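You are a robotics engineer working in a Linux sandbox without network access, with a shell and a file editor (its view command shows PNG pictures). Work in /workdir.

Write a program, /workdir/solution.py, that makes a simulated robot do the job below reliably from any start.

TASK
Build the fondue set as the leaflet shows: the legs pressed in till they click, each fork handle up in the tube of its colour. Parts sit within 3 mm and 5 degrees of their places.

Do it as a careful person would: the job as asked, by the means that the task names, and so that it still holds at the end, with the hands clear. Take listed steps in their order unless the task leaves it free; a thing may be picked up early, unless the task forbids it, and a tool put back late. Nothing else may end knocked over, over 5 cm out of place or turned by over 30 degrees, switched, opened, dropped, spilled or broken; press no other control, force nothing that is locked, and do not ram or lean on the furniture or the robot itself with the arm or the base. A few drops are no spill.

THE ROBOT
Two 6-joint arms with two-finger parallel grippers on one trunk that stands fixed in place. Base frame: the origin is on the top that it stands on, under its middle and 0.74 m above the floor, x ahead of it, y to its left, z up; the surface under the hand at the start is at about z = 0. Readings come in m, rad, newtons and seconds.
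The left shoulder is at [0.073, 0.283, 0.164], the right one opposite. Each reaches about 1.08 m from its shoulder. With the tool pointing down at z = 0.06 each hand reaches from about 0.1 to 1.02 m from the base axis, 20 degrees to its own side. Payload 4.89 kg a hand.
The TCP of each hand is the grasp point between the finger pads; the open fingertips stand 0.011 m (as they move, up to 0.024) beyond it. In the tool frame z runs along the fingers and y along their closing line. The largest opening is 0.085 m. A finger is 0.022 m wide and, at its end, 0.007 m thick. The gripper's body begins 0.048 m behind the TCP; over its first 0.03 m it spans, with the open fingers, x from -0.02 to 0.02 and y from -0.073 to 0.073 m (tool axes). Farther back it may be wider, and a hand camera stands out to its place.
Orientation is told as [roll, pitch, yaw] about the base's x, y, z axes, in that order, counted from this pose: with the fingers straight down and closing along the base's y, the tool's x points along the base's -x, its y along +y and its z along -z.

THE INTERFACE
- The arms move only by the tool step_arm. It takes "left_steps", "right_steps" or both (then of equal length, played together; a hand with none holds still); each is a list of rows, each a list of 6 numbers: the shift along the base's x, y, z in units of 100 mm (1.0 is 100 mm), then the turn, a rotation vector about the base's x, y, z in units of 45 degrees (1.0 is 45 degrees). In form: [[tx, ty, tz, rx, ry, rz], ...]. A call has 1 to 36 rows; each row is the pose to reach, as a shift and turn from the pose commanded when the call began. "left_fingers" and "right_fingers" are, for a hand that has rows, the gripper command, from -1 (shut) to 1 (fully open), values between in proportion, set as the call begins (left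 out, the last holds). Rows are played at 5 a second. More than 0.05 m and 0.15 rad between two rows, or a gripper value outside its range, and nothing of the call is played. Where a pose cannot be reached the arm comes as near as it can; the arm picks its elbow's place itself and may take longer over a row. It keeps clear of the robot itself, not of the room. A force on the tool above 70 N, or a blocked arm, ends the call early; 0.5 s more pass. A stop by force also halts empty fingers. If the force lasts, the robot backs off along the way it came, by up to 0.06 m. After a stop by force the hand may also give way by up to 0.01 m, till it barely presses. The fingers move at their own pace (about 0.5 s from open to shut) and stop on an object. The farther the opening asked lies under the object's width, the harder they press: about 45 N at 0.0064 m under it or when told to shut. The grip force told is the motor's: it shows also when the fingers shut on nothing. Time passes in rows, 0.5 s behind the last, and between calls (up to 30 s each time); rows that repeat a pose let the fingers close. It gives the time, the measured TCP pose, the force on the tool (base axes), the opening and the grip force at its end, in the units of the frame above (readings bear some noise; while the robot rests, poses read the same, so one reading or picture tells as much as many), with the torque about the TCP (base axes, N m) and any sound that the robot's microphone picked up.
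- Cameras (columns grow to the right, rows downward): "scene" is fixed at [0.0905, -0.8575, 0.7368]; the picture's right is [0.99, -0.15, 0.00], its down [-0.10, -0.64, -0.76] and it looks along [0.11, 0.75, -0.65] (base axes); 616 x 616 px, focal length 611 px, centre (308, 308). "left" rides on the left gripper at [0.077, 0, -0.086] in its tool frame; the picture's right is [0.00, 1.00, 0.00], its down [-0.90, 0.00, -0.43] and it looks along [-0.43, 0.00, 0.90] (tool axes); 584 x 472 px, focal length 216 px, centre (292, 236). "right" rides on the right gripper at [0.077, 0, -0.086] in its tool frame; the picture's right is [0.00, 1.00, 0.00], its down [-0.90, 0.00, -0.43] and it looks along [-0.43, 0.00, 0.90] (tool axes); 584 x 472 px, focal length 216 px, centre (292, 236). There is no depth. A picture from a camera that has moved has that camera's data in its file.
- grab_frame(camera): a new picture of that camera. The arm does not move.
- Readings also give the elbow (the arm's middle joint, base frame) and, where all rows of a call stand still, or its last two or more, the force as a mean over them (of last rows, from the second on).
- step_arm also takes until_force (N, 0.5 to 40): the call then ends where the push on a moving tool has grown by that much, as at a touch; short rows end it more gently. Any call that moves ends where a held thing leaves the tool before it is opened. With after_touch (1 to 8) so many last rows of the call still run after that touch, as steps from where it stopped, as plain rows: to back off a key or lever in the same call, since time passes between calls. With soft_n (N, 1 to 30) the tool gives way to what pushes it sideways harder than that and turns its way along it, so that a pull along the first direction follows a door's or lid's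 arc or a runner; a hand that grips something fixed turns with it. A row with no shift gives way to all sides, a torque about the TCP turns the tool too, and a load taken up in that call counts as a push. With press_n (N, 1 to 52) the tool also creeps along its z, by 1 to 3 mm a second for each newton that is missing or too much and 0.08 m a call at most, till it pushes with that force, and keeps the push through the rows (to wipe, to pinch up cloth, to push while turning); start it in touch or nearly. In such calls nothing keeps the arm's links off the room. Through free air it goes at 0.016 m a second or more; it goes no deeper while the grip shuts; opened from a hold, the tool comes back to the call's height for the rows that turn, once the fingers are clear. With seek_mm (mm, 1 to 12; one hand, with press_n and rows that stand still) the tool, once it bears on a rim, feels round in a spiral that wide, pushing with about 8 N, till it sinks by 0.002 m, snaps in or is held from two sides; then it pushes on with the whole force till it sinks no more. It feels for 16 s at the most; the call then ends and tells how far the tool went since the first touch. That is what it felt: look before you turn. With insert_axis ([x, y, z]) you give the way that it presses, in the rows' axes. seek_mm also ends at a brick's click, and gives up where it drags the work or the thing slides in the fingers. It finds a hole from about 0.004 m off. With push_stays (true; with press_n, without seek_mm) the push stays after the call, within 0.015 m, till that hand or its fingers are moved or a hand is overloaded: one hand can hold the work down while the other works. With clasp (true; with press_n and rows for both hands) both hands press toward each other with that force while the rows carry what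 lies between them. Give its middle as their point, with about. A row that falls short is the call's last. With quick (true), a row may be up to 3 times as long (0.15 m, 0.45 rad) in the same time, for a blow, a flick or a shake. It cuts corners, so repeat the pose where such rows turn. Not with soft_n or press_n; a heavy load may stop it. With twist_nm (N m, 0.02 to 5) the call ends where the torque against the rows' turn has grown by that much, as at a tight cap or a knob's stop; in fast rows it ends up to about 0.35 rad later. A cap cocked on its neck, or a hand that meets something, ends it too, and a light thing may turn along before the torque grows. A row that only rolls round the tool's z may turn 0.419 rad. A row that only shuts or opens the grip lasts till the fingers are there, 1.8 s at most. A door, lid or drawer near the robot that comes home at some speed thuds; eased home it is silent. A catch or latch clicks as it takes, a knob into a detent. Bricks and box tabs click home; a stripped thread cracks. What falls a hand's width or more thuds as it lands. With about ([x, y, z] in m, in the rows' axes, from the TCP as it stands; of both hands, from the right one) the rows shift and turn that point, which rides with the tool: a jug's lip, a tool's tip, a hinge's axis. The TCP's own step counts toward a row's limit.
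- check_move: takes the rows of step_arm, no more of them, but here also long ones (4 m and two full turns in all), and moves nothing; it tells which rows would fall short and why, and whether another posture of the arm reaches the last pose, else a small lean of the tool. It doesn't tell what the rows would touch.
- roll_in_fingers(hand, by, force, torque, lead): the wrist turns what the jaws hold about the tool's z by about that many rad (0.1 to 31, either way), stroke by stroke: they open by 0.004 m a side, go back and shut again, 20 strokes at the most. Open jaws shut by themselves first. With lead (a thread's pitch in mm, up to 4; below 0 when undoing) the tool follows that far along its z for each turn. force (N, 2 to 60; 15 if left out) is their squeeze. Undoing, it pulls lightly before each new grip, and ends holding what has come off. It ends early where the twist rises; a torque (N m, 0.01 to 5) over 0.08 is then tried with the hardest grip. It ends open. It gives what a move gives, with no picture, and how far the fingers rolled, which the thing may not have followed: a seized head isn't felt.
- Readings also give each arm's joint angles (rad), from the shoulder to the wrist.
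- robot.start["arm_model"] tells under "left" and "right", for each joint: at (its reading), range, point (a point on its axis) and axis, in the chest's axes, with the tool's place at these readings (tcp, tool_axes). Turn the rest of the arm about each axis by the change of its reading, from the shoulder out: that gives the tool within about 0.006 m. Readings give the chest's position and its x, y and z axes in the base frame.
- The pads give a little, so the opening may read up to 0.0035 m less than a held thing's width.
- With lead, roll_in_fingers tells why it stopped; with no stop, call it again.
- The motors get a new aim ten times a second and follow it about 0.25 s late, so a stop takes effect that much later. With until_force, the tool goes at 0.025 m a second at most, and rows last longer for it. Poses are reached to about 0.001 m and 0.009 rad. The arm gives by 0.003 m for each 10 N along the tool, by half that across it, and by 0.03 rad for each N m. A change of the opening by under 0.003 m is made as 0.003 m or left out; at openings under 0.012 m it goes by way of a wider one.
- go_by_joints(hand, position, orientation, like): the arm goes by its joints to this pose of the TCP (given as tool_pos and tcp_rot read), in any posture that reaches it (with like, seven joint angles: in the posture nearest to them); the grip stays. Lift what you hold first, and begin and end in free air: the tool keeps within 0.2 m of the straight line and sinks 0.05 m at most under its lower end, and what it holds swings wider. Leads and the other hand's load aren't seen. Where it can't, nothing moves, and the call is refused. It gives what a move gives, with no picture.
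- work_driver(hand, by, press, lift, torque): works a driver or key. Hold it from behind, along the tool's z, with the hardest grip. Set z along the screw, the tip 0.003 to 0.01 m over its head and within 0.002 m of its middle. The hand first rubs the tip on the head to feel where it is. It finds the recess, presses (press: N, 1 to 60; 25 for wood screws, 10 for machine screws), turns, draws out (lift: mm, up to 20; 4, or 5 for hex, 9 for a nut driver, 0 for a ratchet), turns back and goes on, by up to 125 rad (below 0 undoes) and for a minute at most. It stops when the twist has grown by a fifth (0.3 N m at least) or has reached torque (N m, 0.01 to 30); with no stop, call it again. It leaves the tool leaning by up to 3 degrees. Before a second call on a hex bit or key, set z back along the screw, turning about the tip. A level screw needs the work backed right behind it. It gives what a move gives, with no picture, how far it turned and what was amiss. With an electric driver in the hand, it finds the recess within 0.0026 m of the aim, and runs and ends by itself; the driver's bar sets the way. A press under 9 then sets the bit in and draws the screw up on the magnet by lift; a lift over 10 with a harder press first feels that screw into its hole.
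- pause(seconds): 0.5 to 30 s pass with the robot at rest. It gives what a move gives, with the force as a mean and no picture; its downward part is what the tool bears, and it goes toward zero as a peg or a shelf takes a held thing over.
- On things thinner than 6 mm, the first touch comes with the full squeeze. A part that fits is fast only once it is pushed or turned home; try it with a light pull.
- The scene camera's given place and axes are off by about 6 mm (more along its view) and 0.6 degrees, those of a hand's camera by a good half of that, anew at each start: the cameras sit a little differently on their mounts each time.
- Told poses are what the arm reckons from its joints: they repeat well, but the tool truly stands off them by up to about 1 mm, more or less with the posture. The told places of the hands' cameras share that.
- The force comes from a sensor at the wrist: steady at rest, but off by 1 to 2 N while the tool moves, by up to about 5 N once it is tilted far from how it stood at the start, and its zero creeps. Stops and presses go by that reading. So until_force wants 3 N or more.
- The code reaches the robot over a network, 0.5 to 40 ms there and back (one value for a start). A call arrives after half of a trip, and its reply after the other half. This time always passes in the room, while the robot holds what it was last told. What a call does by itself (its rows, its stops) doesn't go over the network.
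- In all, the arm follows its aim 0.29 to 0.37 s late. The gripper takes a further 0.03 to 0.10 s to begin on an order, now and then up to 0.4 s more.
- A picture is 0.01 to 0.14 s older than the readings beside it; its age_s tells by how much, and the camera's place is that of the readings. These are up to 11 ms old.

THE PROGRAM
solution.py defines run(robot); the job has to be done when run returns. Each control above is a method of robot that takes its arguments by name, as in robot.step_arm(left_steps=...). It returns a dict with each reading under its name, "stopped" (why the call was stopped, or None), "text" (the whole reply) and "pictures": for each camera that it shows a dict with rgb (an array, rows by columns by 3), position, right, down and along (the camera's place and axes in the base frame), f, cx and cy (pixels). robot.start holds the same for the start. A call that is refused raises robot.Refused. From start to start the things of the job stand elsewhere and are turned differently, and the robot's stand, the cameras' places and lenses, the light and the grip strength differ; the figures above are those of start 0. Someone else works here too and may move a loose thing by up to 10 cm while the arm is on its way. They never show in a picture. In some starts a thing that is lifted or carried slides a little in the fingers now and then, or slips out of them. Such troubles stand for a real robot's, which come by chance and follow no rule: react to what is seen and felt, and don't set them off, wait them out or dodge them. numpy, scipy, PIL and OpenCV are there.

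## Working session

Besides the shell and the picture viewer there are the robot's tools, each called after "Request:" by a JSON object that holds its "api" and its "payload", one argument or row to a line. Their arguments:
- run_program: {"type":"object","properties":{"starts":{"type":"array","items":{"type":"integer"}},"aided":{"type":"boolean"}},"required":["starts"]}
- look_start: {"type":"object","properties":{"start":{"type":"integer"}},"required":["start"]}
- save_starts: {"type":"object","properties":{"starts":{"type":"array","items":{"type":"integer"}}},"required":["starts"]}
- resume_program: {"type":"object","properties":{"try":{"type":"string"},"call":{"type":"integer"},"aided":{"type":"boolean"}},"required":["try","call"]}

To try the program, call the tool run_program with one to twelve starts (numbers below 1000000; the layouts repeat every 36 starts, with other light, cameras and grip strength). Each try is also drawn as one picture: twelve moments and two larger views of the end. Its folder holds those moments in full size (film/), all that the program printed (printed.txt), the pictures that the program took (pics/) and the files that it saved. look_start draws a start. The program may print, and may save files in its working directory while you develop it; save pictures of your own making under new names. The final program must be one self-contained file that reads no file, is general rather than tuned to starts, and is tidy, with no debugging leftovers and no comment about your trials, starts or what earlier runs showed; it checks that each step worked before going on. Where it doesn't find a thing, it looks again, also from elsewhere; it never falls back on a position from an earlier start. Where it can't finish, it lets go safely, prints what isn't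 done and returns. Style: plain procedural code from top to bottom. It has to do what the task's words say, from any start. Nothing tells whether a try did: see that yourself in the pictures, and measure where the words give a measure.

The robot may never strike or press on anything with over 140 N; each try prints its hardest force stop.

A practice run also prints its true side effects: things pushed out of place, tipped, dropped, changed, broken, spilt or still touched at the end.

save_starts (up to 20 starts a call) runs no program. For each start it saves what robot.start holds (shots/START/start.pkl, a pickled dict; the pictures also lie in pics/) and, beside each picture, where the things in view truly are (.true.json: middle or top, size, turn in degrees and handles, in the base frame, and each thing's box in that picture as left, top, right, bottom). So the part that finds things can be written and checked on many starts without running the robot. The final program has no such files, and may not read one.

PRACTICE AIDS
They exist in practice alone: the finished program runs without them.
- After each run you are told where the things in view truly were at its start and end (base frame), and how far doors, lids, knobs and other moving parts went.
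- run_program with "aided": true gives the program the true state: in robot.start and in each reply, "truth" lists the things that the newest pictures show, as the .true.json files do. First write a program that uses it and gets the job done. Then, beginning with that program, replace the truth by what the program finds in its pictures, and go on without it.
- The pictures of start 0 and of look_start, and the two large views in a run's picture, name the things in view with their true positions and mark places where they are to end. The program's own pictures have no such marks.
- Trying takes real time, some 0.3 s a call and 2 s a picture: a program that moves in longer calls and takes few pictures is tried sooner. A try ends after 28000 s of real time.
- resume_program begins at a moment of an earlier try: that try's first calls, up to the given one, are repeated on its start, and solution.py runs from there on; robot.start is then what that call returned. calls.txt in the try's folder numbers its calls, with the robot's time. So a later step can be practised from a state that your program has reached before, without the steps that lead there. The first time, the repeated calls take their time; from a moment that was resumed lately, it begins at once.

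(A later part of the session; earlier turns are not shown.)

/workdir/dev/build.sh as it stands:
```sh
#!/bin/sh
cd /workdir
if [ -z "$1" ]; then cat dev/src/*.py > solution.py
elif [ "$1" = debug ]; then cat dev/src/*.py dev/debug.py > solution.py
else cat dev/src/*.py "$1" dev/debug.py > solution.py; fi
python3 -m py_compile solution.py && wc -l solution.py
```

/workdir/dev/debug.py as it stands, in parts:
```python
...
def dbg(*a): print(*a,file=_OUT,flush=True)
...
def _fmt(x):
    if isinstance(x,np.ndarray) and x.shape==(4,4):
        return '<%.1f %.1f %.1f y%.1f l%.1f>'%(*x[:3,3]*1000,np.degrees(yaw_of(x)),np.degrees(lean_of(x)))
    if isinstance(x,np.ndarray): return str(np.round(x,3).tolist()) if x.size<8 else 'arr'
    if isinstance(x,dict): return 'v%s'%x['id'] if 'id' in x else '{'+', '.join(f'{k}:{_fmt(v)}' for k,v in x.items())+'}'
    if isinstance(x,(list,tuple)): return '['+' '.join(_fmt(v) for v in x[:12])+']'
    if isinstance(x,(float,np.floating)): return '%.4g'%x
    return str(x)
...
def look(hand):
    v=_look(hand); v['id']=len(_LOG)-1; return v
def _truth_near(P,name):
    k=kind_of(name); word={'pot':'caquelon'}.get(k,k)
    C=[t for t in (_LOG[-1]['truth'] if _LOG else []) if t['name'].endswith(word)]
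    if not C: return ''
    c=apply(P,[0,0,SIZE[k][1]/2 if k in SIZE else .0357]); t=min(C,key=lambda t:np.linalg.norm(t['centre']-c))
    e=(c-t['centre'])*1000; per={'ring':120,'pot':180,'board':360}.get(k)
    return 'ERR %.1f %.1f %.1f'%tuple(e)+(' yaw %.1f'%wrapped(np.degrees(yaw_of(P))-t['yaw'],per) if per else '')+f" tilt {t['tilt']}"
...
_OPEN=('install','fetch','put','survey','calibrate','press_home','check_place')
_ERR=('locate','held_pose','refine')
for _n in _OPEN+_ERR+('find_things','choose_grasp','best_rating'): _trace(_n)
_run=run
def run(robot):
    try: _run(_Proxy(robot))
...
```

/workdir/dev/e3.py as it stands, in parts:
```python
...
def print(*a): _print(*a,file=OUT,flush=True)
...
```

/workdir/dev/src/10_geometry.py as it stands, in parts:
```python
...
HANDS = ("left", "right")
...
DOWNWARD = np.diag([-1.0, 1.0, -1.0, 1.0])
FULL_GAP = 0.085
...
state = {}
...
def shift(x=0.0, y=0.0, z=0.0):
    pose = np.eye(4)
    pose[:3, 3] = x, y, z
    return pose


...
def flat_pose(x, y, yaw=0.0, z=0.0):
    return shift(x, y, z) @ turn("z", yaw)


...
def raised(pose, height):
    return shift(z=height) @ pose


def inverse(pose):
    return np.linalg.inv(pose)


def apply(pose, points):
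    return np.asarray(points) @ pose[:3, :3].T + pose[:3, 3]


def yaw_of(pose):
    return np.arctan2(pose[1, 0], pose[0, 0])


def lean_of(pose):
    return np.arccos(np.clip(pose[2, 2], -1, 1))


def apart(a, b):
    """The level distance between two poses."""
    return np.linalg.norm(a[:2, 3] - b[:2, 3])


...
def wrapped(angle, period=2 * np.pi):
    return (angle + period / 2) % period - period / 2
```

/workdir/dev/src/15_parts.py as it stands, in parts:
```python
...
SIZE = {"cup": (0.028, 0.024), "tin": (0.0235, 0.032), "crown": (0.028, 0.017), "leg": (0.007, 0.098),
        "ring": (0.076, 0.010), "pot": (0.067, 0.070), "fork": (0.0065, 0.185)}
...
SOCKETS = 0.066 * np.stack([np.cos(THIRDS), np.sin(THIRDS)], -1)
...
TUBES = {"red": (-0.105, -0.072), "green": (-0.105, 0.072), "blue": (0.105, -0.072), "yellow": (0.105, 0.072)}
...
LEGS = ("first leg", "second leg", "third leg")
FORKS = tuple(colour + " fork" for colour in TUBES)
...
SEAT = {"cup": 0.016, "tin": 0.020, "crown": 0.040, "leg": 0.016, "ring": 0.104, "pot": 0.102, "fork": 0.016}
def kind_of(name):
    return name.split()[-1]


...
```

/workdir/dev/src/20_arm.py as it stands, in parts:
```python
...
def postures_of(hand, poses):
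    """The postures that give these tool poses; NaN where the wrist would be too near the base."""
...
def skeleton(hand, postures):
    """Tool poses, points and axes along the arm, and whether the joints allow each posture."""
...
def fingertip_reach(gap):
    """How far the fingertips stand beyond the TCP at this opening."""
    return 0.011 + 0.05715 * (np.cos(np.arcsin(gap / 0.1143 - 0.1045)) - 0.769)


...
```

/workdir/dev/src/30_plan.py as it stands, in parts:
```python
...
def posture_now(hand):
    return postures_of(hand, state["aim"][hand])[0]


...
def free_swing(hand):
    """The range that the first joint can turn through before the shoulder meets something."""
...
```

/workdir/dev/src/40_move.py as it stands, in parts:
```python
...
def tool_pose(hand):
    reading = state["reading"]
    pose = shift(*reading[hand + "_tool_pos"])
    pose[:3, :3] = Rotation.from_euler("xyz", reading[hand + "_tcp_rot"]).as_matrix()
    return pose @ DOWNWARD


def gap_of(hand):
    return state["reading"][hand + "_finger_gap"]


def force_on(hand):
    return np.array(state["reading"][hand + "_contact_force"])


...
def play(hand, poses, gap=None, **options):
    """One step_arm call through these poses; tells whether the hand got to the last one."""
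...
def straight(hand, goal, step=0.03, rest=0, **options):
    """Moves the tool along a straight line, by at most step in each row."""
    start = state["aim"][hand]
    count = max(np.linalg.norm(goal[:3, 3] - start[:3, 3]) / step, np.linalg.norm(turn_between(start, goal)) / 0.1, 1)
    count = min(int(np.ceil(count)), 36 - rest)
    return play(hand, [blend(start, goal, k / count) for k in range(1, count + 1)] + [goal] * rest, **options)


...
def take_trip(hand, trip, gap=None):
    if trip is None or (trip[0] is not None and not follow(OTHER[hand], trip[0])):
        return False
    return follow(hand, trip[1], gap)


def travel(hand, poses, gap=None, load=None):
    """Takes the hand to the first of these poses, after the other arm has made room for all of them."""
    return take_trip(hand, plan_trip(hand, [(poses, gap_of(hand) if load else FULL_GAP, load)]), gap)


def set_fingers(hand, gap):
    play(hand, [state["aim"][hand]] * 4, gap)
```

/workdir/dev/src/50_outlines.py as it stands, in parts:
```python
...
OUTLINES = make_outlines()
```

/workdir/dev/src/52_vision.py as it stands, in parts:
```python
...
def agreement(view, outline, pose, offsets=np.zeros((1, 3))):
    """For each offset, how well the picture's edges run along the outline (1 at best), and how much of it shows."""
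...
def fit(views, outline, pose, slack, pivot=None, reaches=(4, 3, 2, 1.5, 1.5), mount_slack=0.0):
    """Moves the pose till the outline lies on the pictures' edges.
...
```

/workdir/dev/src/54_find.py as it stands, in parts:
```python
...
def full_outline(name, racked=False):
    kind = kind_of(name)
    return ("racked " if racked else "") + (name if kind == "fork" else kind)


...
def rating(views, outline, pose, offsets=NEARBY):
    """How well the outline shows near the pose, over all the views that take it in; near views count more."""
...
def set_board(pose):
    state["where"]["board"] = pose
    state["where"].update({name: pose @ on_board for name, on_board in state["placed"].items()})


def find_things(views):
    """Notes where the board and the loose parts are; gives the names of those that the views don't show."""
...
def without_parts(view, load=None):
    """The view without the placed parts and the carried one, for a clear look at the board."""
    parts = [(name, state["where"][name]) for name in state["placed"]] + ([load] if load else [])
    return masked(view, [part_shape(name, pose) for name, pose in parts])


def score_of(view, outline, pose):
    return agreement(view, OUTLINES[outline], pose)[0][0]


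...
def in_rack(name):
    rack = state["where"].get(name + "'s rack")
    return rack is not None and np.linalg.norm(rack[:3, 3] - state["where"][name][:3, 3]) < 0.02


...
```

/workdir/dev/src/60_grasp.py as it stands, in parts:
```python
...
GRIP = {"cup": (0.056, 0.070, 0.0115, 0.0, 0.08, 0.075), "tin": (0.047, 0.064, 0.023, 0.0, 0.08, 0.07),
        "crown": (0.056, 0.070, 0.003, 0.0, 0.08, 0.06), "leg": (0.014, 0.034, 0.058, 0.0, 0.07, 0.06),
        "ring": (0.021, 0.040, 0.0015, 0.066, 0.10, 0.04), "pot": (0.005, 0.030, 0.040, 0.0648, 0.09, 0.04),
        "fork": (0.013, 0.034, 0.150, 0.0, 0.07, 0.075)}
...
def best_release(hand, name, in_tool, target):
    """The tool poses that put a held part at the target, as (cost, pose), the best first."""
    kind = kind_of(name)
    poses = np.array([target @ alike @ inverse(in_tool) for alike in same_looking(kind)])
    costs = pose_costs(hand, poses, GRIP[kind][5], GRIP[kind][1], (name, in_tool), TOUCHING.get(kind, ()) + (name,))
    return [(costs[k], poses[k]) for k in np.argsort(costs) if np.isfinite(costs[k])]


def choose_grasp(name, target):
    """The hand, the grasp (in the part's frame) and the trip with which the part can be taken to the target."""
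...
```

```bash
cd /workdir && cat > dev/src/70_survey.py <<'E'
# ---------------------------------------------------------------- looking round

def vantage(hand, swing, reach, height, sixth):
    low, high = free_swing(hand)
    swing = np.clip(swing, min(low + 0.03, posture_now(hand)[0]), max(high - 0.03, posture_now(hand)[0]))
    return skeleton(hand, [swing, reach, height, 0, np.pi / 2, sixth])["poses"]


def look_round(hand, swing, reach, heights):
    """Up to three views from one spot, with the wrist turned between them."""
    views = []
    for sixth, height in zip(np.sign(posture_now(hand)[5] + 1e-9) * np.array([2.0, 0.0, -2.0]), heights):
        if travel(hand, vantage(hand, swing, reach, height, sixth), FULL_GAP):
            views.append(look(hand))
    return views


def draw_back():
    """Raises both hands, with the arms drawn in."""
    for hand in HANDS:
        now = posture_now(hand)
        travel(hand, vantage(hand, np.clip(now[0], -0.8, 0.7), 0.3, 0.36, now[5]), FULL_GAP)


def survey():
    """Looks for the board and the loose parts, from more spots while some are missing; gives the names of those."""
    views, missing = [], ["board"]
    draw_back()
    for swing, reach, height in ((None, 0.3, 0.36), (None, 0.45, 0.33), (0.6, 0.28, 0.28), (-0.5, 0.28, 0.28)):
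        for hand in HANDS:
            views += look_round(hand, posture_now(hand)[0] if swing is None else swing, reach, [height] * 3)
        missing = find_things(views) if views else missing
        if not missing:
            break
    return missing


def calibrate(hand):
    """Learns how the camera sits on the hand, from views of the board; tells whether that worked."""
    board = state["where"]["board"]
    swing, reach = postures_of(hand, board @ DOWNWARD)[0, :2]
    for rise in (0.0, 0.08):
        views = look_round(hand, swing, np.clip(reach, 0.24, 0.7), np.array([0.13, 0.2, 0.13]) + rise)
        if len(views) >= 2:
            pose = fit(views, OUTLINES["board"], board, [0.005, 0.005, 0, 0, 0, 0.03], reaches=(10, 8, 6, 4, 3, 2, 1.5, 1.5), mount_slack=0.003)
            if rating(views, "board", pose, np.zeros((1, 3))) > 0.4:
                set_board(pose)
                return True
            state["mount"][hand] = np.eye(4)
    return False


E
cat > dev/src/80_work.py <<'E'
# ---------------------------------------------------------------- taking a part and putting it in its place

# The height over its seat at which a part is still clear of what takes it.
ENTRY = {"cup": 0.012, "tin": 0.024, "crown": 0.016, "leg": 0.024, "ring": 0.014, "pot": 0.016, "fork": 0.060}
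WEIGHT = {"leg": 1.3, "fork": 0.6}
LEG_SHOULDER = 0.088
DOWN = [0, 0, -1]


def place_of(name):
    """A part's place in the board's frame."""
    kind = kind_of(name)
    spot = SOCKETS[LEGS.index(name)] if kind == "leg" else TUBES[name.split()[0]] if kind == "fork" else (0, 0)
    return shift(*spot, SEAT[kind])


def target_of(name):
    """Where to put a part; tin and crown go halfway toward the part that takes them."""
    holder = state["placed"].get({"tin": "cup", "crown": "tin"}.get(name), np.eye(4))
    return state["where"]["board"] @ shift(*holder[:2, 3] / 2) @ place_of(name)


def upright(pose):
    """The pose of a leaning part once it is set upright about its foot."""
    return flat_pose(*apply(pose, [0, 0, 0.012])[:2], yaw_of(pose), pose[2, 3])


def holding(name, hand):
    return 0.5 < gap_of(hand) / GRIP[kind_of(name)][0] < 1.0 + 0.005 / GRIP[kind_of(name)][0]


def rise(hand, height, **options):
    return straight(hand, raised(state["aim"][hand], height), **options)


def let_go(name, hand):
    set_fingers(hand, GRIP[kind_of(name)][1])
    state["held"] = ()
    rise(hand, 0.07, step=0.02, rest=1)


def lose(name, hand):
    """Opens the hand, takes it up and notes that the part has to be looked for."""
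    let_go(name, hand)
    state["unsure"] = True


def fetch(name, hand, grasp):
    """Takes the part that the hand is above; gives its pose in the tool frame, or None if it isn't in the hand."""
    kind, where = kind_of(name), state["where"]
    _, opening, _, _, lift, _ = GRIP[kind]
    planned, pose = where[name], locate(name, look(hand), where[name])
    if pose is None:
        state["unsure"] = True
        return None
    where[name] = pose
    if abs(wrapped(yaw_of(pose) - yaw_of(planned))) > 0.15:
        return None
    pick = upright(pose) @ grasp
    straight(hand, raised(pick, lift - 0.01), gap=opening)
    arrived = straight(hand, pick, step=0.005, rest=2, until_force=8)
    seen = locate(name, look(hand), pose)
    if not arrived or seen is None or apart(upright(seen), upright(pose)) > 0.004:
        lose(name, hand)
        return None
    unloaded = force_on(hand)[2]
    set_fingers(hand, 0.0)
    pose = locate(name, look(hand), seen, 0.006) if holding(name, hand) else None
    if pose is None:
        lose(name, hand)
        return None
    in_tool, state["held"] = inverse(tool_pose(hand)) @ pose, (name,)
    pick = upright(pose) @ inverse(in_tool)
    if kind in WEIGHT:
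        straight(hand, pick, step=0.002, rest=1)
        free = straight(hand, raised(pick, 0.03), step=0.004, rest=5, until_force=6)
        if holding(name, hand) and (not free or unloaded - force_on(hand)[2] > WEIGHT[kind] + 0.8):
            straight(hand, pick, step=0.004, until_force=6)
            if not free and kind == "leg" and apart(pose, target_of(name)) < 0.003:
                state["placed"][name] = place_of(name)
            let_go(name, hand)
            return None
    if not holding(name, hand) or not straight(hand, raised(pick, lift), step=0.015) and not holding(name, hand):
        lose(name, hand)
        return None
    return in_tool


def carry(name, hand, in_tool, target):
    """Takes the held part to above the target; gives how it is turned against the target, or None."""
    for _, release in best_release(hand, name, in_tool, target)[:12:3]:
        if holding(name, hand) and travel(hand, [raised(release, GRIP[kind_of(name)][5]), release], load=(name, in_tool)):
            return inverse(target) @ release @ in_tool
    return None


def lower(name, hand, release):
    """Lowers the held part onto its seat, feeling round if it lands on a rim; tells whether it got there."""
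    straight(hand, raised(release, -0.008), step=0.002, until_force=5)
    if holding(name, hand) and tool_pose(hand)[2, 3] > release[2, 3] + 0.0045:
        play(hand, [state["aim"][hand]] * 2, press_n=8, seek_mm=4, insert_axis=DOWN)
        straight(hand, raised(state["aim"][hand], 0.002))
        straight(hand, shift(*state["aim"][hand][:2, 3] - release[:2, 3], -0.008) @ release, step=0.002, until_force=5)
    return tool_pose(hand)[2, 3] < release[2, 3] + 0.0045


def put(name, hand, in_tool):
    """Brings the held part onto its seat and keeps hold of it; tells whether that worked."""
    kind = kind_of(name)
    for _ in range(3):
        spin = carry(name, hand, in_tool, target_of(name))
        if spin is None:
            break
        for _ in range(2):
            view, tool = look(hand), tool_pose(hand)
            in_tool = held_pose(name, view, tool, in_tool)
            in_place = locate_board(view, (name, tool @ in_tool))
            release = target_of(name) @ spin @ inverse(in_tool)
            if not in_place or not straight(hand, raised(release, ENTRY[kind]), step=0.005, rest=1, until_force=6):
                break
        else:
            if lower(name, hand, release):
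                return True
        if not holding(name, hand):
            break
        rise(hand, max(raised(release, GRIP[kind][5])[2, 3] - state["aim"][hand][2, 3], 0.01), step=0.01)
        if not in_place:
            score, board = find_board([without_parts(look(hand), (name, tool_pose(hand) @ in_tool))])
            if score < LEAST_RATING:
                break
            set_board(board)
    origin = upright(state["where"][name])
    spin = carry(name, hand, in_tool, origin)
    if spin is not None:
        lower(name, hand, origin @ spin @ inverse(in_tool))
    elif holding(name, hand):
        rise(hand, -0.3, step=0.01, until_force=5)
    lose(name, hand)
    return False


def press_home(name, hand, clicks):
    """Presses a leg into its socket with the fingertips on its shoulder; tells whether it clicked."""
    if state["clicks"] == clicks:
        set_fingers(hand, 0.024)
        tool = state["aim"][hand].copy()
        slant = SIZE["leg"][0] * np.tan(np.pi - lean_of(tool))
        tool[:3, 3] = apply(target_of(name), [0, 0, LEG_SHOULDER + 0.004 + slant]) - fingertip_reach(0.005) * tool[:3, 2]
        straight(hand, tool, step=0.015)
        set_fingers(hand, 0.0)
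        rise(hand, -0.01, step=0.002, until_force=6)
    for force in (20, 35, 50):
        if state["clicks"] == clicks:
            play(hand, [state["aim"][hand]] * 3, press_n=force, insert_axis=DOWN)
    rise(hand, 0.0001)
    return state["clicks"] > clicks


def check_place(name, hand):
    """Looks whether the part that was let go stands in its place."""
    view, where = look(hand), state["where"]
    pose = locate(name, view, where[name]) if locate_board(view, (name, where[name])) else None
    if pose is None:
        state["unsure"] = True
        return False
    where[name], middle = pose, shift(z=SIZE[kind_of(name)][1] / 2)
    on_board, place = inverse(where["board"]) @ pose, place_of(name)
    askew = abs(wrapped(yaw_of(on_board), PERIOD[name])) if name in PERIOD else 0.0
    return apart(on_board @ middle, place @ middle) < 0.0025 and askew < 0.06


def install(name, hand, grasp):
    """One attempt at a part, with the hand above it."""
    in_tool, clicks = fetch(name, hand, grasp), state["clicks"]
    if in_tool is None or not put(name, hand, in_tool):
        return
    state["where"][name] = target_of(name)
    clicked = kind_of(name) == "leg" and press_home(name, hand, clicks)
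    let_go(name, hand)
    if clicked or kind_of(name) != "leg" and check_place(name, hand):
        state["placed"][name] = inverse(state["where"]["board"]) @ state["where"][name]


E
cat > dev/src/90_run.py <<'E'
# ---------------------------------------------------------------- the job

STAGES = (("cup",), ("tin",), ("crown",), LEGS, ("ring",), ("pot",), FORKS)


def start_up(robot):
    state.clear()
    state.update(robot=robot, reading=robot.start, where={}, placed={}, held=(), clicks=0, unsure=False,
                 base={hand: np.array(robot.start["arm_model"][hand]["point"][0]) * [1, 1, 0] for hand in HANDS},
                 mount={hand: np.eye(4) for hand in HANDS})
    state["aim"] = {hand: tool_pose(hand) for hand in HANDS}


def still_to_do(names):
    """The parts that aren't in place; those that will stand in a shoulder's way come last."""
    def room(name):
        return min(apart(target_of(name), shift(*base)) for base in state["base"].values())
    return sorted((name for name in names if name not in state["placed"]), key=room, reverse=True)


def do_stage(names, missing):
    """Puts these parts in place, in any order; gives the parts that the last survey missed."""
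    for _ in range(4 + 3 * len(names)):
        if not still_to_do(names):
            break
        if state["unsure"]:
            state["unsure"], missing = False, survey()
        for name in still_to_do(names):
            choice = None if name in missing else choose_grasp(name, target_of(name))
            if choice:
                hand, grasp, trip = choice
                if take_trip(hand, trip, FULL_GAP):
                    install(name, hand, grasp)
                break
        else:
            state["unsure"] = True
    return missing


def build():
    missing = survey()
    for hand in HANDS:
        if "board" not in missing and not calibrate(hand):
            missing = survey()
            if "board" not in missing:
                calibrate(hand)
    if "board" in missing:
        return
    for names in STAGES:
        missing = do_stage(names, missing)
        if still_to_do(names):
            return


def run(robot):
    start_up(robot)
    build()
    draw_back()
    left_over = [name for names in STAGES for name in names if name not in state["placed"]]
    print("Not done, these parts are not in place: " + ", ".join(left_over) if left_over else "The fondue set is built.")
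E
sed -i "s/_ERR=('locate','held_pose','refine')/_ERR=('locate',)/; s/('find_things','choose_grasp','best_rating')/('find_things','locate_board','lower')/" dev/debug.py
python3 - <<'E'
p='/workdir/dev/debug.py'; s=open(p).read()
s=s.replace("_run=run\n",'''_hp=held_pose
def held_pose(name,view,tool,in_tool):
    r=_hp(name,view,tool,in_tool); o=full_outline(name)
    dbg('  held_pose',name,_fmt(view),'score %.2f -> %.2f'%(score_of(view,o,tool@in_tool),score_of(view,o,tool@r)),'' if r is in_tool else 'SLID '+_fmt(((tool@r)[:3,3]-(tool@in_tool)[:3,3])*1000),_fmt(tool@r),_truth_near(tool@r,name)); return r
_lb=locate_board
def locate_board(view,load=None):
    r=_lb(view,load); B=state['where']['board']; a=agreement(without_parts(view,load),OUTLINES['board'],B)
    dbg('  board',_fmt(view),r,'score %.2f share %.2f'%(a[0][0],a[1][0]),_truth_near(B,'board')); return r
_lo=locate
def locate(name,view,*a):
    P=_lo(name,view,*a)
    dbg('  locate',name,_fmt(view),None if P is None else 'score %.2f '%score_of(view,full_outline(name,in_rack(name)),P)+_fmt(P)+' '+_truth_near(P,name)); return P
_fp=find_part
def find_part(name,*a):
    r=_fp(name,*a); dbg('  find',name,_fmt(r)); return r
_fb=find_board
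def find_board(*a):
    r=_fb(*a); dbg('  find board',_fmt(r)); return r
_run=run
''').replace("_ERR=('locate',)","_ERR=()").replace("'locate_board',","")
open(p,'w').write(s)
E
dev/build.sh debug
```

```text
1367 solution.py
```

Request:
{"api": "run_program", "payload": {
  "starts": [36,40],
  "aided": true
}}

```text
start 36: the program ran to its end; ended at 2432 s after 939 calls; force stops 0; side effects: none; picture: runs/009_start36/film.png
truly, at the start (base frame, m): basalt board middle [0.359, -0.024, 0.036], turned -90.0 degrees; burner cup middle [0.209, -0.418, 0.012], turned 70.0 degrees; fuel tin middle [0.125, 0.031, 0.016], turned -59.0 degrees; flame crown middle [0.114, -0.153, 0.009], turned -116.0 degrees; stand ring middle [0.443, 0.234, 0.005], turned -90.0 degrees; enamel caquelon middle [0.377, -0.283, 0.035], turned -98.0 degrees; green dipping fork middle [0.315, 0.384, 0.101], turned -73.0 degrees; blue dipping fork middle [0.367, 0.401, 0.101], turned -73.0 degrees; yellow dipping fork middle [0.42, 0.417, 0.101], turned -73.0 degrees; red dipping fork middle [0.473, 0.433, 0.101], turned -73.0 degrees; stand leg middle [0.177, 0.284, 0.057], turned 124.0 degrees; stand leg middle [0.207, 0.238, 0.057], turned 124.0 degrees; stand leg middle [0.238, 0.192, 0.057], turned 124.0 degrees; leaflet middle [0.596, -0.134, 0.133], turned -86.0 degrees; fork rack middle [0.394, 0.409, 0.016], turned 17.0 degrees; leg rack middle [0.207, 0.238, 0.016], turned -56.0 degrees
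truly, at the end (base frame, m): basalt board middle [0.362, -0.025, 0.036], turned -89.0 degrees; burner cup middle [0.362, -0.025, 0.028], turned -168.0 degrees; flame crown middle [0.362, -0.025, 0.049], turned -85.0 degrees; stand ring middle [0.361, -0.026, 0.109], turned -89.0 degrees; enamel caquelon middle [0.363, -0.025, 0.137], turned -87.0 degrees; green dipping fork middle [0.301, 0.607, 0.007], turned -71.0 degrees; blue dipping fork middle [0.367, 0.416, 0.101], turned -99.0 degrees; yellow dipping fork middle [0.441, -0.128, 0.109], turned -103.0 degrees; red dipping fork middle [0.48, 0.41, 0.1], turned -115.0 degrees; stand leg middle [0.33, -0.083, 0.065], turned 88.0 degrees; stand leg middle [0.428, -0.024, 0.065], turned 161.0 degrees; stand leg middle [0.328, 0.031, 0.065], turned 104.0 degrees; fork rack middle [0.393, 0.418, 0.016], turned -2.0 degrees; leaflet middle [0.596, -0.134, 0.133], turned -86.0 degrees; leg rack middle [0.208, 0.237, 0.016], turned -56.0 degrees
Not done, these parts are not in place: red fork, green fork, blue fork, yellow fork

start 40: the program ran to its end; ended at 509 s after 215 calls; force stops 0; side effects: none; picture: runs/009_start40/film.png
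truly, at the start (base frame, m): basalt board middle [0.345, 0.065, 0.036], turned -92.0 degrees; burner cup middle [0.057, -0.181, 0.012], turned 34.0 degrees; fuel tin middle [0.13, 0.026, 0.016], turned -143.0 degrees; flame crown middle [0.114, -0.281, 0.009], turned -173.0 degrees; stand ring middle [0.329, 0.353, 0.005], turned -52.0 degrees; enamel caquelon middle [0.362, -0.194, 0.035], turned 75.0 degrees; green dipping fork middle [0.282, 0.517, 0.101], turned -94.0 degrees; blue dipping fork middle [0.337, 0.513, 0.101], turned -94.0 degrees; yellow dipping fork middle [0.391, 0.51, 0.101], turned -94.0 degrees; red dipping fork middle [0.446, 0.506, 0.101], turned -94.0 degrees; stand leg middle [0.163, 0.259, 0.057], turned 92.0 degrees; stand leg middle [0.165, 0.204, 0.057], turned 92.0 degrees; stand leg middle [0.167, 0.149, 0.057], turned 92.0 degrees; leaflet middle [0.648, 0.165, 0.133], turned -87.0 degrees; fork rack middle [0.364, 0.511, 0.016], turned -4.0 degrees; leg rack middle [0.165, 0.204, 0.016], turned -88.0 degrees
truly, at the end (base frame, m): basalt board middle [0.345, 0.065, 0.036], turned -92.0 degrees; burner cup middle [0.345, 0.065, 0.028], turned 77.0 degrees; fuel tin middle [0.345, 0.065, 0.036], turned 141.0 degrees; flame crown middle [0.345, 0.065, 0.049], turned -112.0 degrees; stand ring middle [0.329, 0.353, 0.005], turned -52.0 degrees; enamel caquelon middle [0.362, -0.194, 0.035], turned 75.0 degrees; stand leg middle [0.163, 0.259, 0.057], turned 92.0 degrees; stand leg middle [0.309, 0.009, 0.065], turned 98.0 degrees; stand leg middle [0.411, 0.062, 0.065], turned 106.0 degrees; leg rack middle [0.165, 0.204, 0.016], turned -88.0 degrees
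Not done, these parts are not in place: second leg, ring, pot, red fork, green fork, blue fork, yellow fork
```

```bash
cd /workdir
sed -n 1,135p runs/009_start40/notes.txt | grep -v "look_round\|draw_back" | cut -c1-200
```

```text
>>> survey []
  find board [0.6591 <347.5 64.7 0.0 y-92.1 l0.0>]
  find pot [0.6502 <362.4 -195.6 0.0 y75.0 l0.0>]
  find ring [0.8285 <331.6 353.1 0.0 y-53.1 l0.0>]
  find tin [0.5977 <132.7 29.7 0.0 y0.0 l0.0>]
  find crown [0.706 <115.4 -280.3 0.0 y0.0 l0.0>]
  find cup [0.6244 <59.9 -179.7 0.0 y0.0 l0.0>]
  find red fork [0.7565 <444.0 508.0 8.0 y0.0 l0.0>]
  find green fork [0.6727 <284.0 512.0 8.0 y0.0 l0.0>]
  find blue fork [0.8021 <336.0 512.0 8.0 y0.0 l0.0>]
  find yellow fork [0.7724 <388.0 508.0 8.0 y0.0 l0.0>]
  find first leg [0.7775 <164.0 264.0 8.0 y0.0 l0.0>]
  find second leg [0.7655 <168.0 148.0 8.0 y0.0 l0.0>]
  find third leg [0.6634 <168.0 208.0 8.0 y0.0 l0.0>]
  find_things [[v0 v1 v2 v3 v4 v5]] -> []  (11.2s)
<<< survey  -> []  (12.2s)
>>> calibrate [left]
<<< calibrate  -> True  
>>> calibrate [right]
<<< calibrate  -> True  
   #28 do_stage:1258 r t=72.3 p=[0.2077, -0.0348, 0.6404] F=[0.1, -0.1, -0.8] g=0.0853  
   #29 do_stage:1258 r t=75.6 p=[-0.0736, -0.2202, 0.6395] F=[-0.6, -0.3, -0.6] g=0.0853  
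   #30 do_stage:1258 l t=79.2 p=[0.2297, -0.105, 0.3605] F=[0.2, -0.3, -0.3] g=0.0853 {left_fingers:1} 
   #31 do_stage:1258 l t=82.5 p=[0.0598, -0.1794, 0.1114] F=[0.1, -0.6, 0.6] g=0.0853 {left_fingers:1} 
>>> install [cup left <0.0 0.0 31.3 y105.0 l180.0>]
>>> fetch [cup left <0.0 0.0 31.3 y105.0 l180.0>]
  locate cup v12 score 0.71 <57.4 -180.0 0.0 y0.0 l0.0> ERR 0.4 1.0 0.0 tilt 0
   #33 fetch:1103 l t=84.2 p=[0.0577, -0.1797, 0.1011] F=[0.2, -0.5, 0.7] g=0.0704 {left_fingers:0.6471} 
   #34 fetch:1104 l t=88.0 p=[0.0578, -0.1801, 0.0311] F=[-0.1, -0.5, 0.4] g=0.0704 {until_force:8} 
  locate cup v13 score 0.48 <57.6 -181.2 0.0 y0.0 l0.0> ERR 0.6 -0.2 0.0 tilt 0
   #36 fetch:1110 l t=90.1 p=[0.0577, -0.1801, 0.0313] F=[0.1, -0.4, 0.2] g=0.056 {left_fingers:-1} 
  locate cup v14 score 0.44 <56.8 -181.4 0.0 y0.0 l0.0> ERR -0.2 -0.4 0.0 tilt 0
   #38 fetch:1126 l t=92.1 p=[0.0575, -0.18, 0.1115] F=[0.1, -0.5, -1.3] g=0.056  
<<< fetch  -> <-0.9 -1.2 31.3 y105.0 l179.9>  
>>> put [cup left <-0.9 -1.2 31.3 y105.0 l179.9>]
   #39 carry:1135 l t=95.6 p=[0.3451, 0.0668, 0.1225] F=[-0.5, -0.7, -0.4] g=0.056  
  held_pose cup v15 score 0.47 -> 0.67 SLID [-0.623, 1.269, 0.681] <344.7 66.6 91.9 y42.9 l0.1> ERR -0.3 0.5 -0.1 tilt 0
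  board v15 True score 0.69 share 0.82 ERR -1.0 0.7 -0.3 yaw 0.0 tilt 0
   #41 put:1162 l t=99.2 p=[0.3443, 0.0658, 0.0588] F=[-0.2, -0.3, -0.5] g=0.056 {until_force:6} 
  held_pose cup v16 score 0.71 -> 0.71  <343.8 65.5 28.2 y42.9 l0.2> ERR -0.1 0.5 0.2 tilt 0
  board v16 True score 0.64 share 0.77 ERR -0.9 0.4 -0.3 yaw 0.0 tilt 0
   #43 put:1162 l t=100.6 p=[0.3443, 0.0659, 0.0588] F=[0.3, -0.2, -0.2] g=0.056 {until_force:6} 
   #44 lower:1142 l t=102.8 p=[0.3443, 0.0655, 0.0469] F=[0.5, -1.2, 1.1] g=0.056 {until_force:5} ['stopped in row 9 (left hand): the force on the tool changed ']
  lower [cup left <344.5 65.7 46.6 y148.0 l179.8>] -> True  
<<< put  -> True  
   #45 let_go:1080 l t=104.5 p=[0.3443, 0.0655, 0.0469] F=[-0.2, -1.2, 0.1] g=0.0708 {left_fingers:0.6471} 
   #46 rise:1076 l t=106.2 p=[0.3442, 0.0659, 0.117] F=[0.0, -0.4, -0.8] g=0.0708  
>>> check_place [cup left]
  board v17 True score 0.69 share 0.93 ERR -0.8 0.3 -0.3 yaw 0.0 tilt 0
  locate cup v17 score 0.76 <344.3 65.3 16.0 y-92.0 l0.0> ERR -0.7 0.3 -0.0 tilt 0
<<< check_place  -> True  
<<< install  -> None  (1.0s)
   #48 do_stage:1258 l t=111.1 p=[0.1327, 0.0302, 0.1244] F=[0.5, -0.9, 0.3] g=0.0853 {left_fingers:1} 
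>>> install [tin left <0.0 0.0 44.4 y45.0 l180.0>]
>>> fetch [tin left <0.0 0.0 44.4 y45.0 l180.0>]
  locate tin v18 score 0.84 <129.5 27.2 0.0 y0.0 l0.0> ERR -0.5 1.2 0.0 tilt 0
   #50 fetch:1103 l t=112.8 p=[0.1299, 0.0268, 0.1149] F=[0.1, -0.4, -0.4] g=0.0643 {left_fingers:0.5059} 
   #51 fetch:1104 l t=116.9 p=[0.1297, 0.0275, 0.0441] F=[0.2, -0.6, 0.5] g=0.0643 {until_force:8} 
  locate tin v19 None
   #53 let_go:1080 l t=118.5 p=[0.1297, 0.0275, 0.0441] F=[0.6, -0.3, 0.4] g=0.0643 {left_fingers:0.5059} 
   #54 rise:1076 l t=120.2 p=[0.1298, 0.0271, 0.1142] F=[0.3, -0.6, -0.4] g=0.0643  
<<< fetch  -> None  
<<< install  -> None  
>>> survey []
  find board [0.6103 <344.4 65.4 0.0 y-91.9 l0.0>]
  find pot [0.6701 <362.3 -193.8 0.0 y75.0 l0.0>]
  find ring [0.8122 <328.5 354.1 0.0 y-53.1 l0.0>]
  find tin [0.5478 <79.7 -56.5 0.0 y0.0 l0.0>]
  find crown [0.6403 <115.0 -281.8 0.0 y0.0 l0.0>]
  find red fork [0.201 <284.0 -576.0 8.0 y0.0 l0.0>]
  find green fork [0.2693 <276.0 504.0 8.0 y0.0 l0.0>]
  find blue fork [0.2701 <316.0 452.0 8.0 y0.0 l0.0>]
  find yellow fork [0.2344 <368.0 464.0 8.0 y0.0 l0.0>]
  find first leg [0.858 <168.0 148.0 8.0 y0.0 l0.0>]
  find second leg [0.8483 <164.0 260.0 8.0 y0.0 l0.0>]
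  find third leg [0.8388 <164.0 204.0 8.0 y0.0 l0.0>]
  find_things [[v20 v21 v22 v23 v24 v25]] -> [red fork]  (12.4s)
  find board [0.6387 <344.4 65.7 0.0 y-91.9 l0.0>]
  find pot [0.7134 <362.4 -193.7 0.0 y75.0 l0.0>]
  find ring [0.8656 <328.2 354.1 0.0 y-50.8 l0.0>]
  find tin [0.6056 <79.4 -56.4 0.0 y0.0 l0.0>]
  find crown [0.6126 <115.0 -282.0 0.0 y0.0 l0.0>]
  find red fork [0.1854 <420.0 464.0 8.0 y0.0 l0.0>]
  find green fork [0.2678 <276.0 504.0 8.0 y0.0 l0.0>]
  find blue fork [0.2683 <316.0 452.0 8.0 y0.0 l0.0>]
  find yellow fork [0.2296 <368.0 464.0 8.0 y0.0 l0.0>]
  find first leg [0.8943 <168.0 148.0 8.0 y0.0 l0.0>]
  find second leg [0.868 <160.0 264.0 8.0 y0.0 l0.0>]
  find third leg [0.8615 <164.0 204.0 8.0 y0.0 l0.0>]
  find_things [[v20 v21 v22 v23 v24 v25 v26 v27 v28 v29 v30 v31]] -> [red fork]  (26.3s)
  find board [0.6691 <344.6 65.7 0.0 y-92.0 l0.0>]
  find pot [0.7185 <362.5 -193.2 0.0 y75.0 l0.0>]
  find ring [0.8905 <328.3 354.1 0.0 y-50.8 l0.0>]
  find tin [0.6584 <79.5 -56.2 0.0 y0.0 l0.0>]
  find crown [0.6854 <114.9 -281.6 0.0 y0.0 l0.0>]
  find red fork [0.1801 <420.0 464.0 8.0 y0.0 l0.0>]
  find green fork [0.2619 <276.0 504.0 8.0 y0.0 l0.0>]
  find blue fork [0.259 <316.0 452.0 8.0 y0.0 l0.0>]
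  find yellow fork [0.2237 <368.0 464.0 8.0 y0.0 l0.0>]
```

```bash
cd /workdir && grep -n ">>> install\|>>> survey" runs/009_start40/notes.txt | cut -c1-120; tail -n 25 runs/009_start40/notes.txt | cut -c1-260
```

```text
1:>>> survey []
40:>>> install [cup left <0.0 0.0 31.3 y105.0 l180.0>]
69:>>> install [tin left <0.0 0.0 44.4 y45.0 l180.0>]
79:>>> survey []
163:>>> install [tin right <0.0 0.0 44.4 y-60.0 l180.0>]
195:>>> install [crown left <0.0 0.0 22.8 y90.0 l180.0>]
224:>>> install [first leg left <0.0 0.0 82.2 y135.0 l180.0>]
263:>>> install [third leg left <0.0 0.0 82.2 y120.0 l180.0>]
   #194 press_home:1193 l t=473.2 p=[0.308, 0.0101, 0.1377] F=[0.5, -0.7, 11.3] g=0.0 {left_fingers:-1} 
   #195 rise:1076 l t=474.5 p=[0.3083, 0.0103, 0.1382] F=[0.4, -0.2, 1.5] g=0.0 {until_force:6} ['stopped in row 4 (left hand): the force on the tool changed ']
   #196 press_home:1197 l t=475.8 p=[0.3085, 0.0087, 0.1377] F=[1.0, -0.5, 19.7] g=0.0 {press_n:20} 
   #197 press_home:1197 l t=477.0 p=[0.3078, 0.0098, 0.1363] F=[-4.9, 3.0, 34.3] g=0.0 {press_n:35} ['heard: snap']
   #198 rise:1076 l t=477.9 p=[0.3078, 0.0098, 0.1363] F=[-5.4, 2.9, 34.6] g=0.0  
<<< press_home  -> True  
   #199 let_go:1080 l t=480.5 p=[0.3077, 0.0101, 0.1375] F=[0.8, -0.3, -0.3] g=0.034 {left_fingers:-0.2} 
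   #200 rise:1076 l t=482.1 p=[0.3069, 0.0109, 0.1927] F=[0.5, -1.2, -1.0] g=0.034  
<<< install  -> None  
   #201 do_stage:1258 l t=485.4 p=[0.1623, 0.022, 0.4996] F=[1.0, -0.4, 0.4] g=0.034  
   #202 do_stage:1258 l t=488.3 p=[-0.0735, 0.2001, 0.5001] F=[0.6, -1.0, 0.6] g=0.034  
   #203 do_stage:1258 r t=491.0 p=[-0.1029, -0.082, 0.6494] F=[-0.5, 0.1, -0.2] g=0.0853 {right_fingers:1} ["right hand out of reach, approached as far as the arm can: row 10 (row 10: the arm would meet the robot's body; short by 0.013 m and 0.0 rad)"]
   #204 do_stage:1258 r t=492.1 p=[-0.1029, -0.0823, 0.6495] F=[-0.7, -0.1, -0.2] g=0.0853 {right_fingers:1} ["right hand out of reach, approached as far as the arm can: row 1 (row 1: the arm would meet the robot's body; short by 0.031 m and 0.07 rad)"]
   #205 do_stage:1258 r t=493.1 p=[-0.1029, -0.0823, 0.6495] F=[-0.7, -0.1, -0.1] g=0.0853 {right_fingers:1} ["right hand out of reach, approached as far as the arm can: row 1 (row 1: the arm would meet the robot's body; short by 0.031 m and 0.07 rad)"]
   #206 do_stage:1258 r t=494.2 p=[-0.1029, -0.0823, 0.6495] F=[-0.9, -0.3, -0.4] g=0.0853 {right_fingers:1} ["right hand out of reach, approached as far as the arm can: row 1 (row 1: the arm would meet the robot's body; short by 0.031 m and 0.07 rad)"]
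   #207 do_stage:1258 r t=495.2 p=[-0.1029, -0.0823, 0.6495] F=[-0.6, -0.1, -0.5] g=0.0853 {right_fingers:1} ["right hand out of reach, approached as far as the arm can: row 1 (row 1: the arm would meet the robot's body; short by 0.031 m and 0.07 rad)"]
   #208 do_stage:1258 r t=496.3 p=[-0.1029, -0.0823, 0.6495] F=[-0.8, -0.4, -0.2] g=0.0853 {right_fingers:1} ["right hand out of reach, approached as far as the arm can: row 1 (row 1: the arm would meet the robot's body; short by 0.031 m and 0.07 rad)"]
   #209 do_stage:1258 r t=497.4 p=[-0.1029, -0.0823, 0.6495] F=[-0.7, -0.3, -0.1] g=0.0853 {right_fingers:1} ["right hand out of reach, approached as far as the arm can: row 1 (row 1: the arm would meet the robot's body; short by 0.031 m and 0.07 rad)"]
   #210 do_stage:1258 r t=498.5 p=[-0.1029, -0.0823, 0.6495] F=[-1.2, -0.3, -0.2] g=0.0853 {right_fingers:1} ["right hand out of reach, approached as far as the arm can: row 1 (row 1: the arm would meet the robot's body; short by 0.031 m and 0.07 rad)"]
   #211 do_stage:1258 r t=499.5 p=[-0.1029, -0.0823, 0.6495] F=[-0.6, -0.3, 0.0] g=0.0853 {right_fingers:1} ["right hand out of reach, approached as far as the arm can: row 1 (row 1: the arm would meet the robot's body; short by 0.031 m and 0.07 rad)"]
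   #212 do_stage:1258 r t=500.6 p=[-0.1029, -0.0823, 0.6495] F=[-0.9, -0.1, -0.2] g=0.0853 {right_fingers:1} ["right hand out of reach, approached as far as the arm can: row 1 (row 1: the arm would meet the robot's body; short by 0.031 m and 0.07 rad)"]
   #213 do_stage:1258 r t=501.7 p=[-0.1029, -0.0823, 0.6495] F=[-0.9, -0.1, -0.1] g=0.0853 {right_fingers:1} ["right hand out of reach, approached as far as the arm can: row 1 (row 1: the arm would meet the robot's body; short by 0.031 m and 0.07 rad)"]
   #214 draw_back:1013 l t=504.9 p=[0.2029, 0.1242, 0.3601] F=[0.4, -0.6, -0.4] g=0.0848 {left_fingers:1} 
   #215 draw_back:1013 r t=508.8 p=[0.2025, -0.124, 0.3609] F=[-0.4, 0.3, 0.3] g=0.0853 {right_fingers:1} 
cpu 152.642489148 {board:<344.0 65.9 0.0 y-92.0 l0.0>, pot:<362.4 -193.5 0.0 y75.0 l0.0>, ring:<328.4 353.9 0.0 y-53.1 l0.0>, tin:<344.6 66.4 20.0 y-92.0 l0.0>, crown:<344.3 66.6 40.0 y-92.0 l0.0>, cup:<344.2 65.9 16.0 y-92.0 l0.0>, red fork:<444.0 504.0 8.0 y
```

```bash
cd /workdir && cat > dev/n.sh <<'E'
#!/bin/sh
# n.sh RUN START from to : notes, compact
sed -n "${3:-1},${4:-9999}p" /workdir/runs/$(printf %03d $1)_start$2/notes.txt | grep -v "look_round\|draw_back\|  find [^b]\|>>> fetch\|>>> put\|<<< install" | sed 's/{[a-z]*_fingers:[-0-9.]*}//; s/{until_force:[0-9]*}//; s/ (left hand)//; s/ (right hand)//; s/: the force on the tool changed //; s/ tilt 0$//; s/^ *//; s/, / /g' | cut -c1-${W:-170}
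E
chmod +x dev/n.sh; grep -n ">>> install\|>>> survey\|<<< check\|<<< put\|<<< press" runs/009_start36/notes.txt | cut -c1-50 | tr '\n' ';' | sed 's/>>> install//g; s/<0.0[^;]*;/;/g'; grep -h "^pin" runs/006_start*/notes.txt | head -8
```

```text
1:>>> survey [];43: [cup left ;56:>>> survey [];85: [cup left ;105:<<< put  -> True  ;111:<<< check_place  -> True  ;114: [tin left ;134:<<< put  -> True  ;140:<<< check_place  -> True  ;143: [crown left ;163:<<< put  -> True  ;169:<<< check_place  -> True  ;172: [first leg left ;197:<<< put  -> True  ;204:<<< press_home  -> True  ;212: [second leg right ;237:<<< put  -> True  ;244:<<< press_home  -> True  ;249: [third leg right ;274:<<< put  -> True  ;281:<<< press_home  -> True  ;288: [ring left <-57.2 -33.0 25.5 y120.;308:<<< put  -> True  ;314:<<< check_place  -> True  ;319: [pot right <56.1 32.4 64.1 y120.0 ;339:<<< put  -> True  ;345:<<< check_place  -> True  ;349: [green fork left ;409:<<< put  -> False  (1.1s);411:>>> survey [];464: [yellow fork left ;486:<<< put  -> True  ;492:<<< check_place  -> False  ;497: [yellow fork right ;513: [yellow fork right ;523:>>> survey [];540: [green fork left ;545:>>> survey [];562: [green fork left ;567:>>> survey [];584: [green fork left ;589:>>> survey [];642: [red fork left ;652:>>> survey [];705: [yellow fork right ;715:>>> survey [];769: [yellow fork right ;779:>>> survey [];833: [yellow fork right ;843:>>> survey [];897: [yellow fork right ;907:>>> survey [];961: [yellow fork right ;971:>>> survey [];1025: [yellow fork right ;1035:>>> survey [];1089: [yellow fork right ;1099:>>> survey [];1153: [yellow fork right ;pin     l t=191.0 p=[0.3258, 0.0333, 0.1479] F=[-0.2, 0.5, 0.6] g=0.0/32.4 
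pin2    l t=192.7 p=[0.3259, 0.0331, 0.1398] F=[-0.1, 0.0, 0.9] g=0.0/31.9 
pin     l t=211.6 p=[0.1606, -0.2476, 0.1369] F=[0.1, 1.0, 8.5] g=0.0/30.9 ['heard: snap']
pin2    l t=212.9 p=[0.1607, -0.2477, 0.1371] F=[0.3, 0.3, 1.9] g=0.0/30.8 ['stopped in row 4 (left hand): the force on the tool changed ']
pin     r t=197.2 p=[0.2899, -0.1077, 0.1366] F=[0.3, -0.7, 7.4] g=0.0019/32.5 
pin2    r t=198.4 p=[0.2893, -0.1079, 0.1385] F=[0.6, -0.9, 4.2] g=0.0/29.6 ['stopped in row 3 (right hand): the force on the tool changed']
pin     r t=187.4 p=[0.3147, 0.1247, 0.1381] F=[-0.2, -0.4, 10.3] g=0.0/23.0 
pin2    r t=188.8 p=[0.3146, 0.1245, 0.1375] F=[-0.2, -0.2, 0.2] g=0.0/27.7 ['heard: snap', 'stopped in row 4 (right hand): the force on the tool changed']
```

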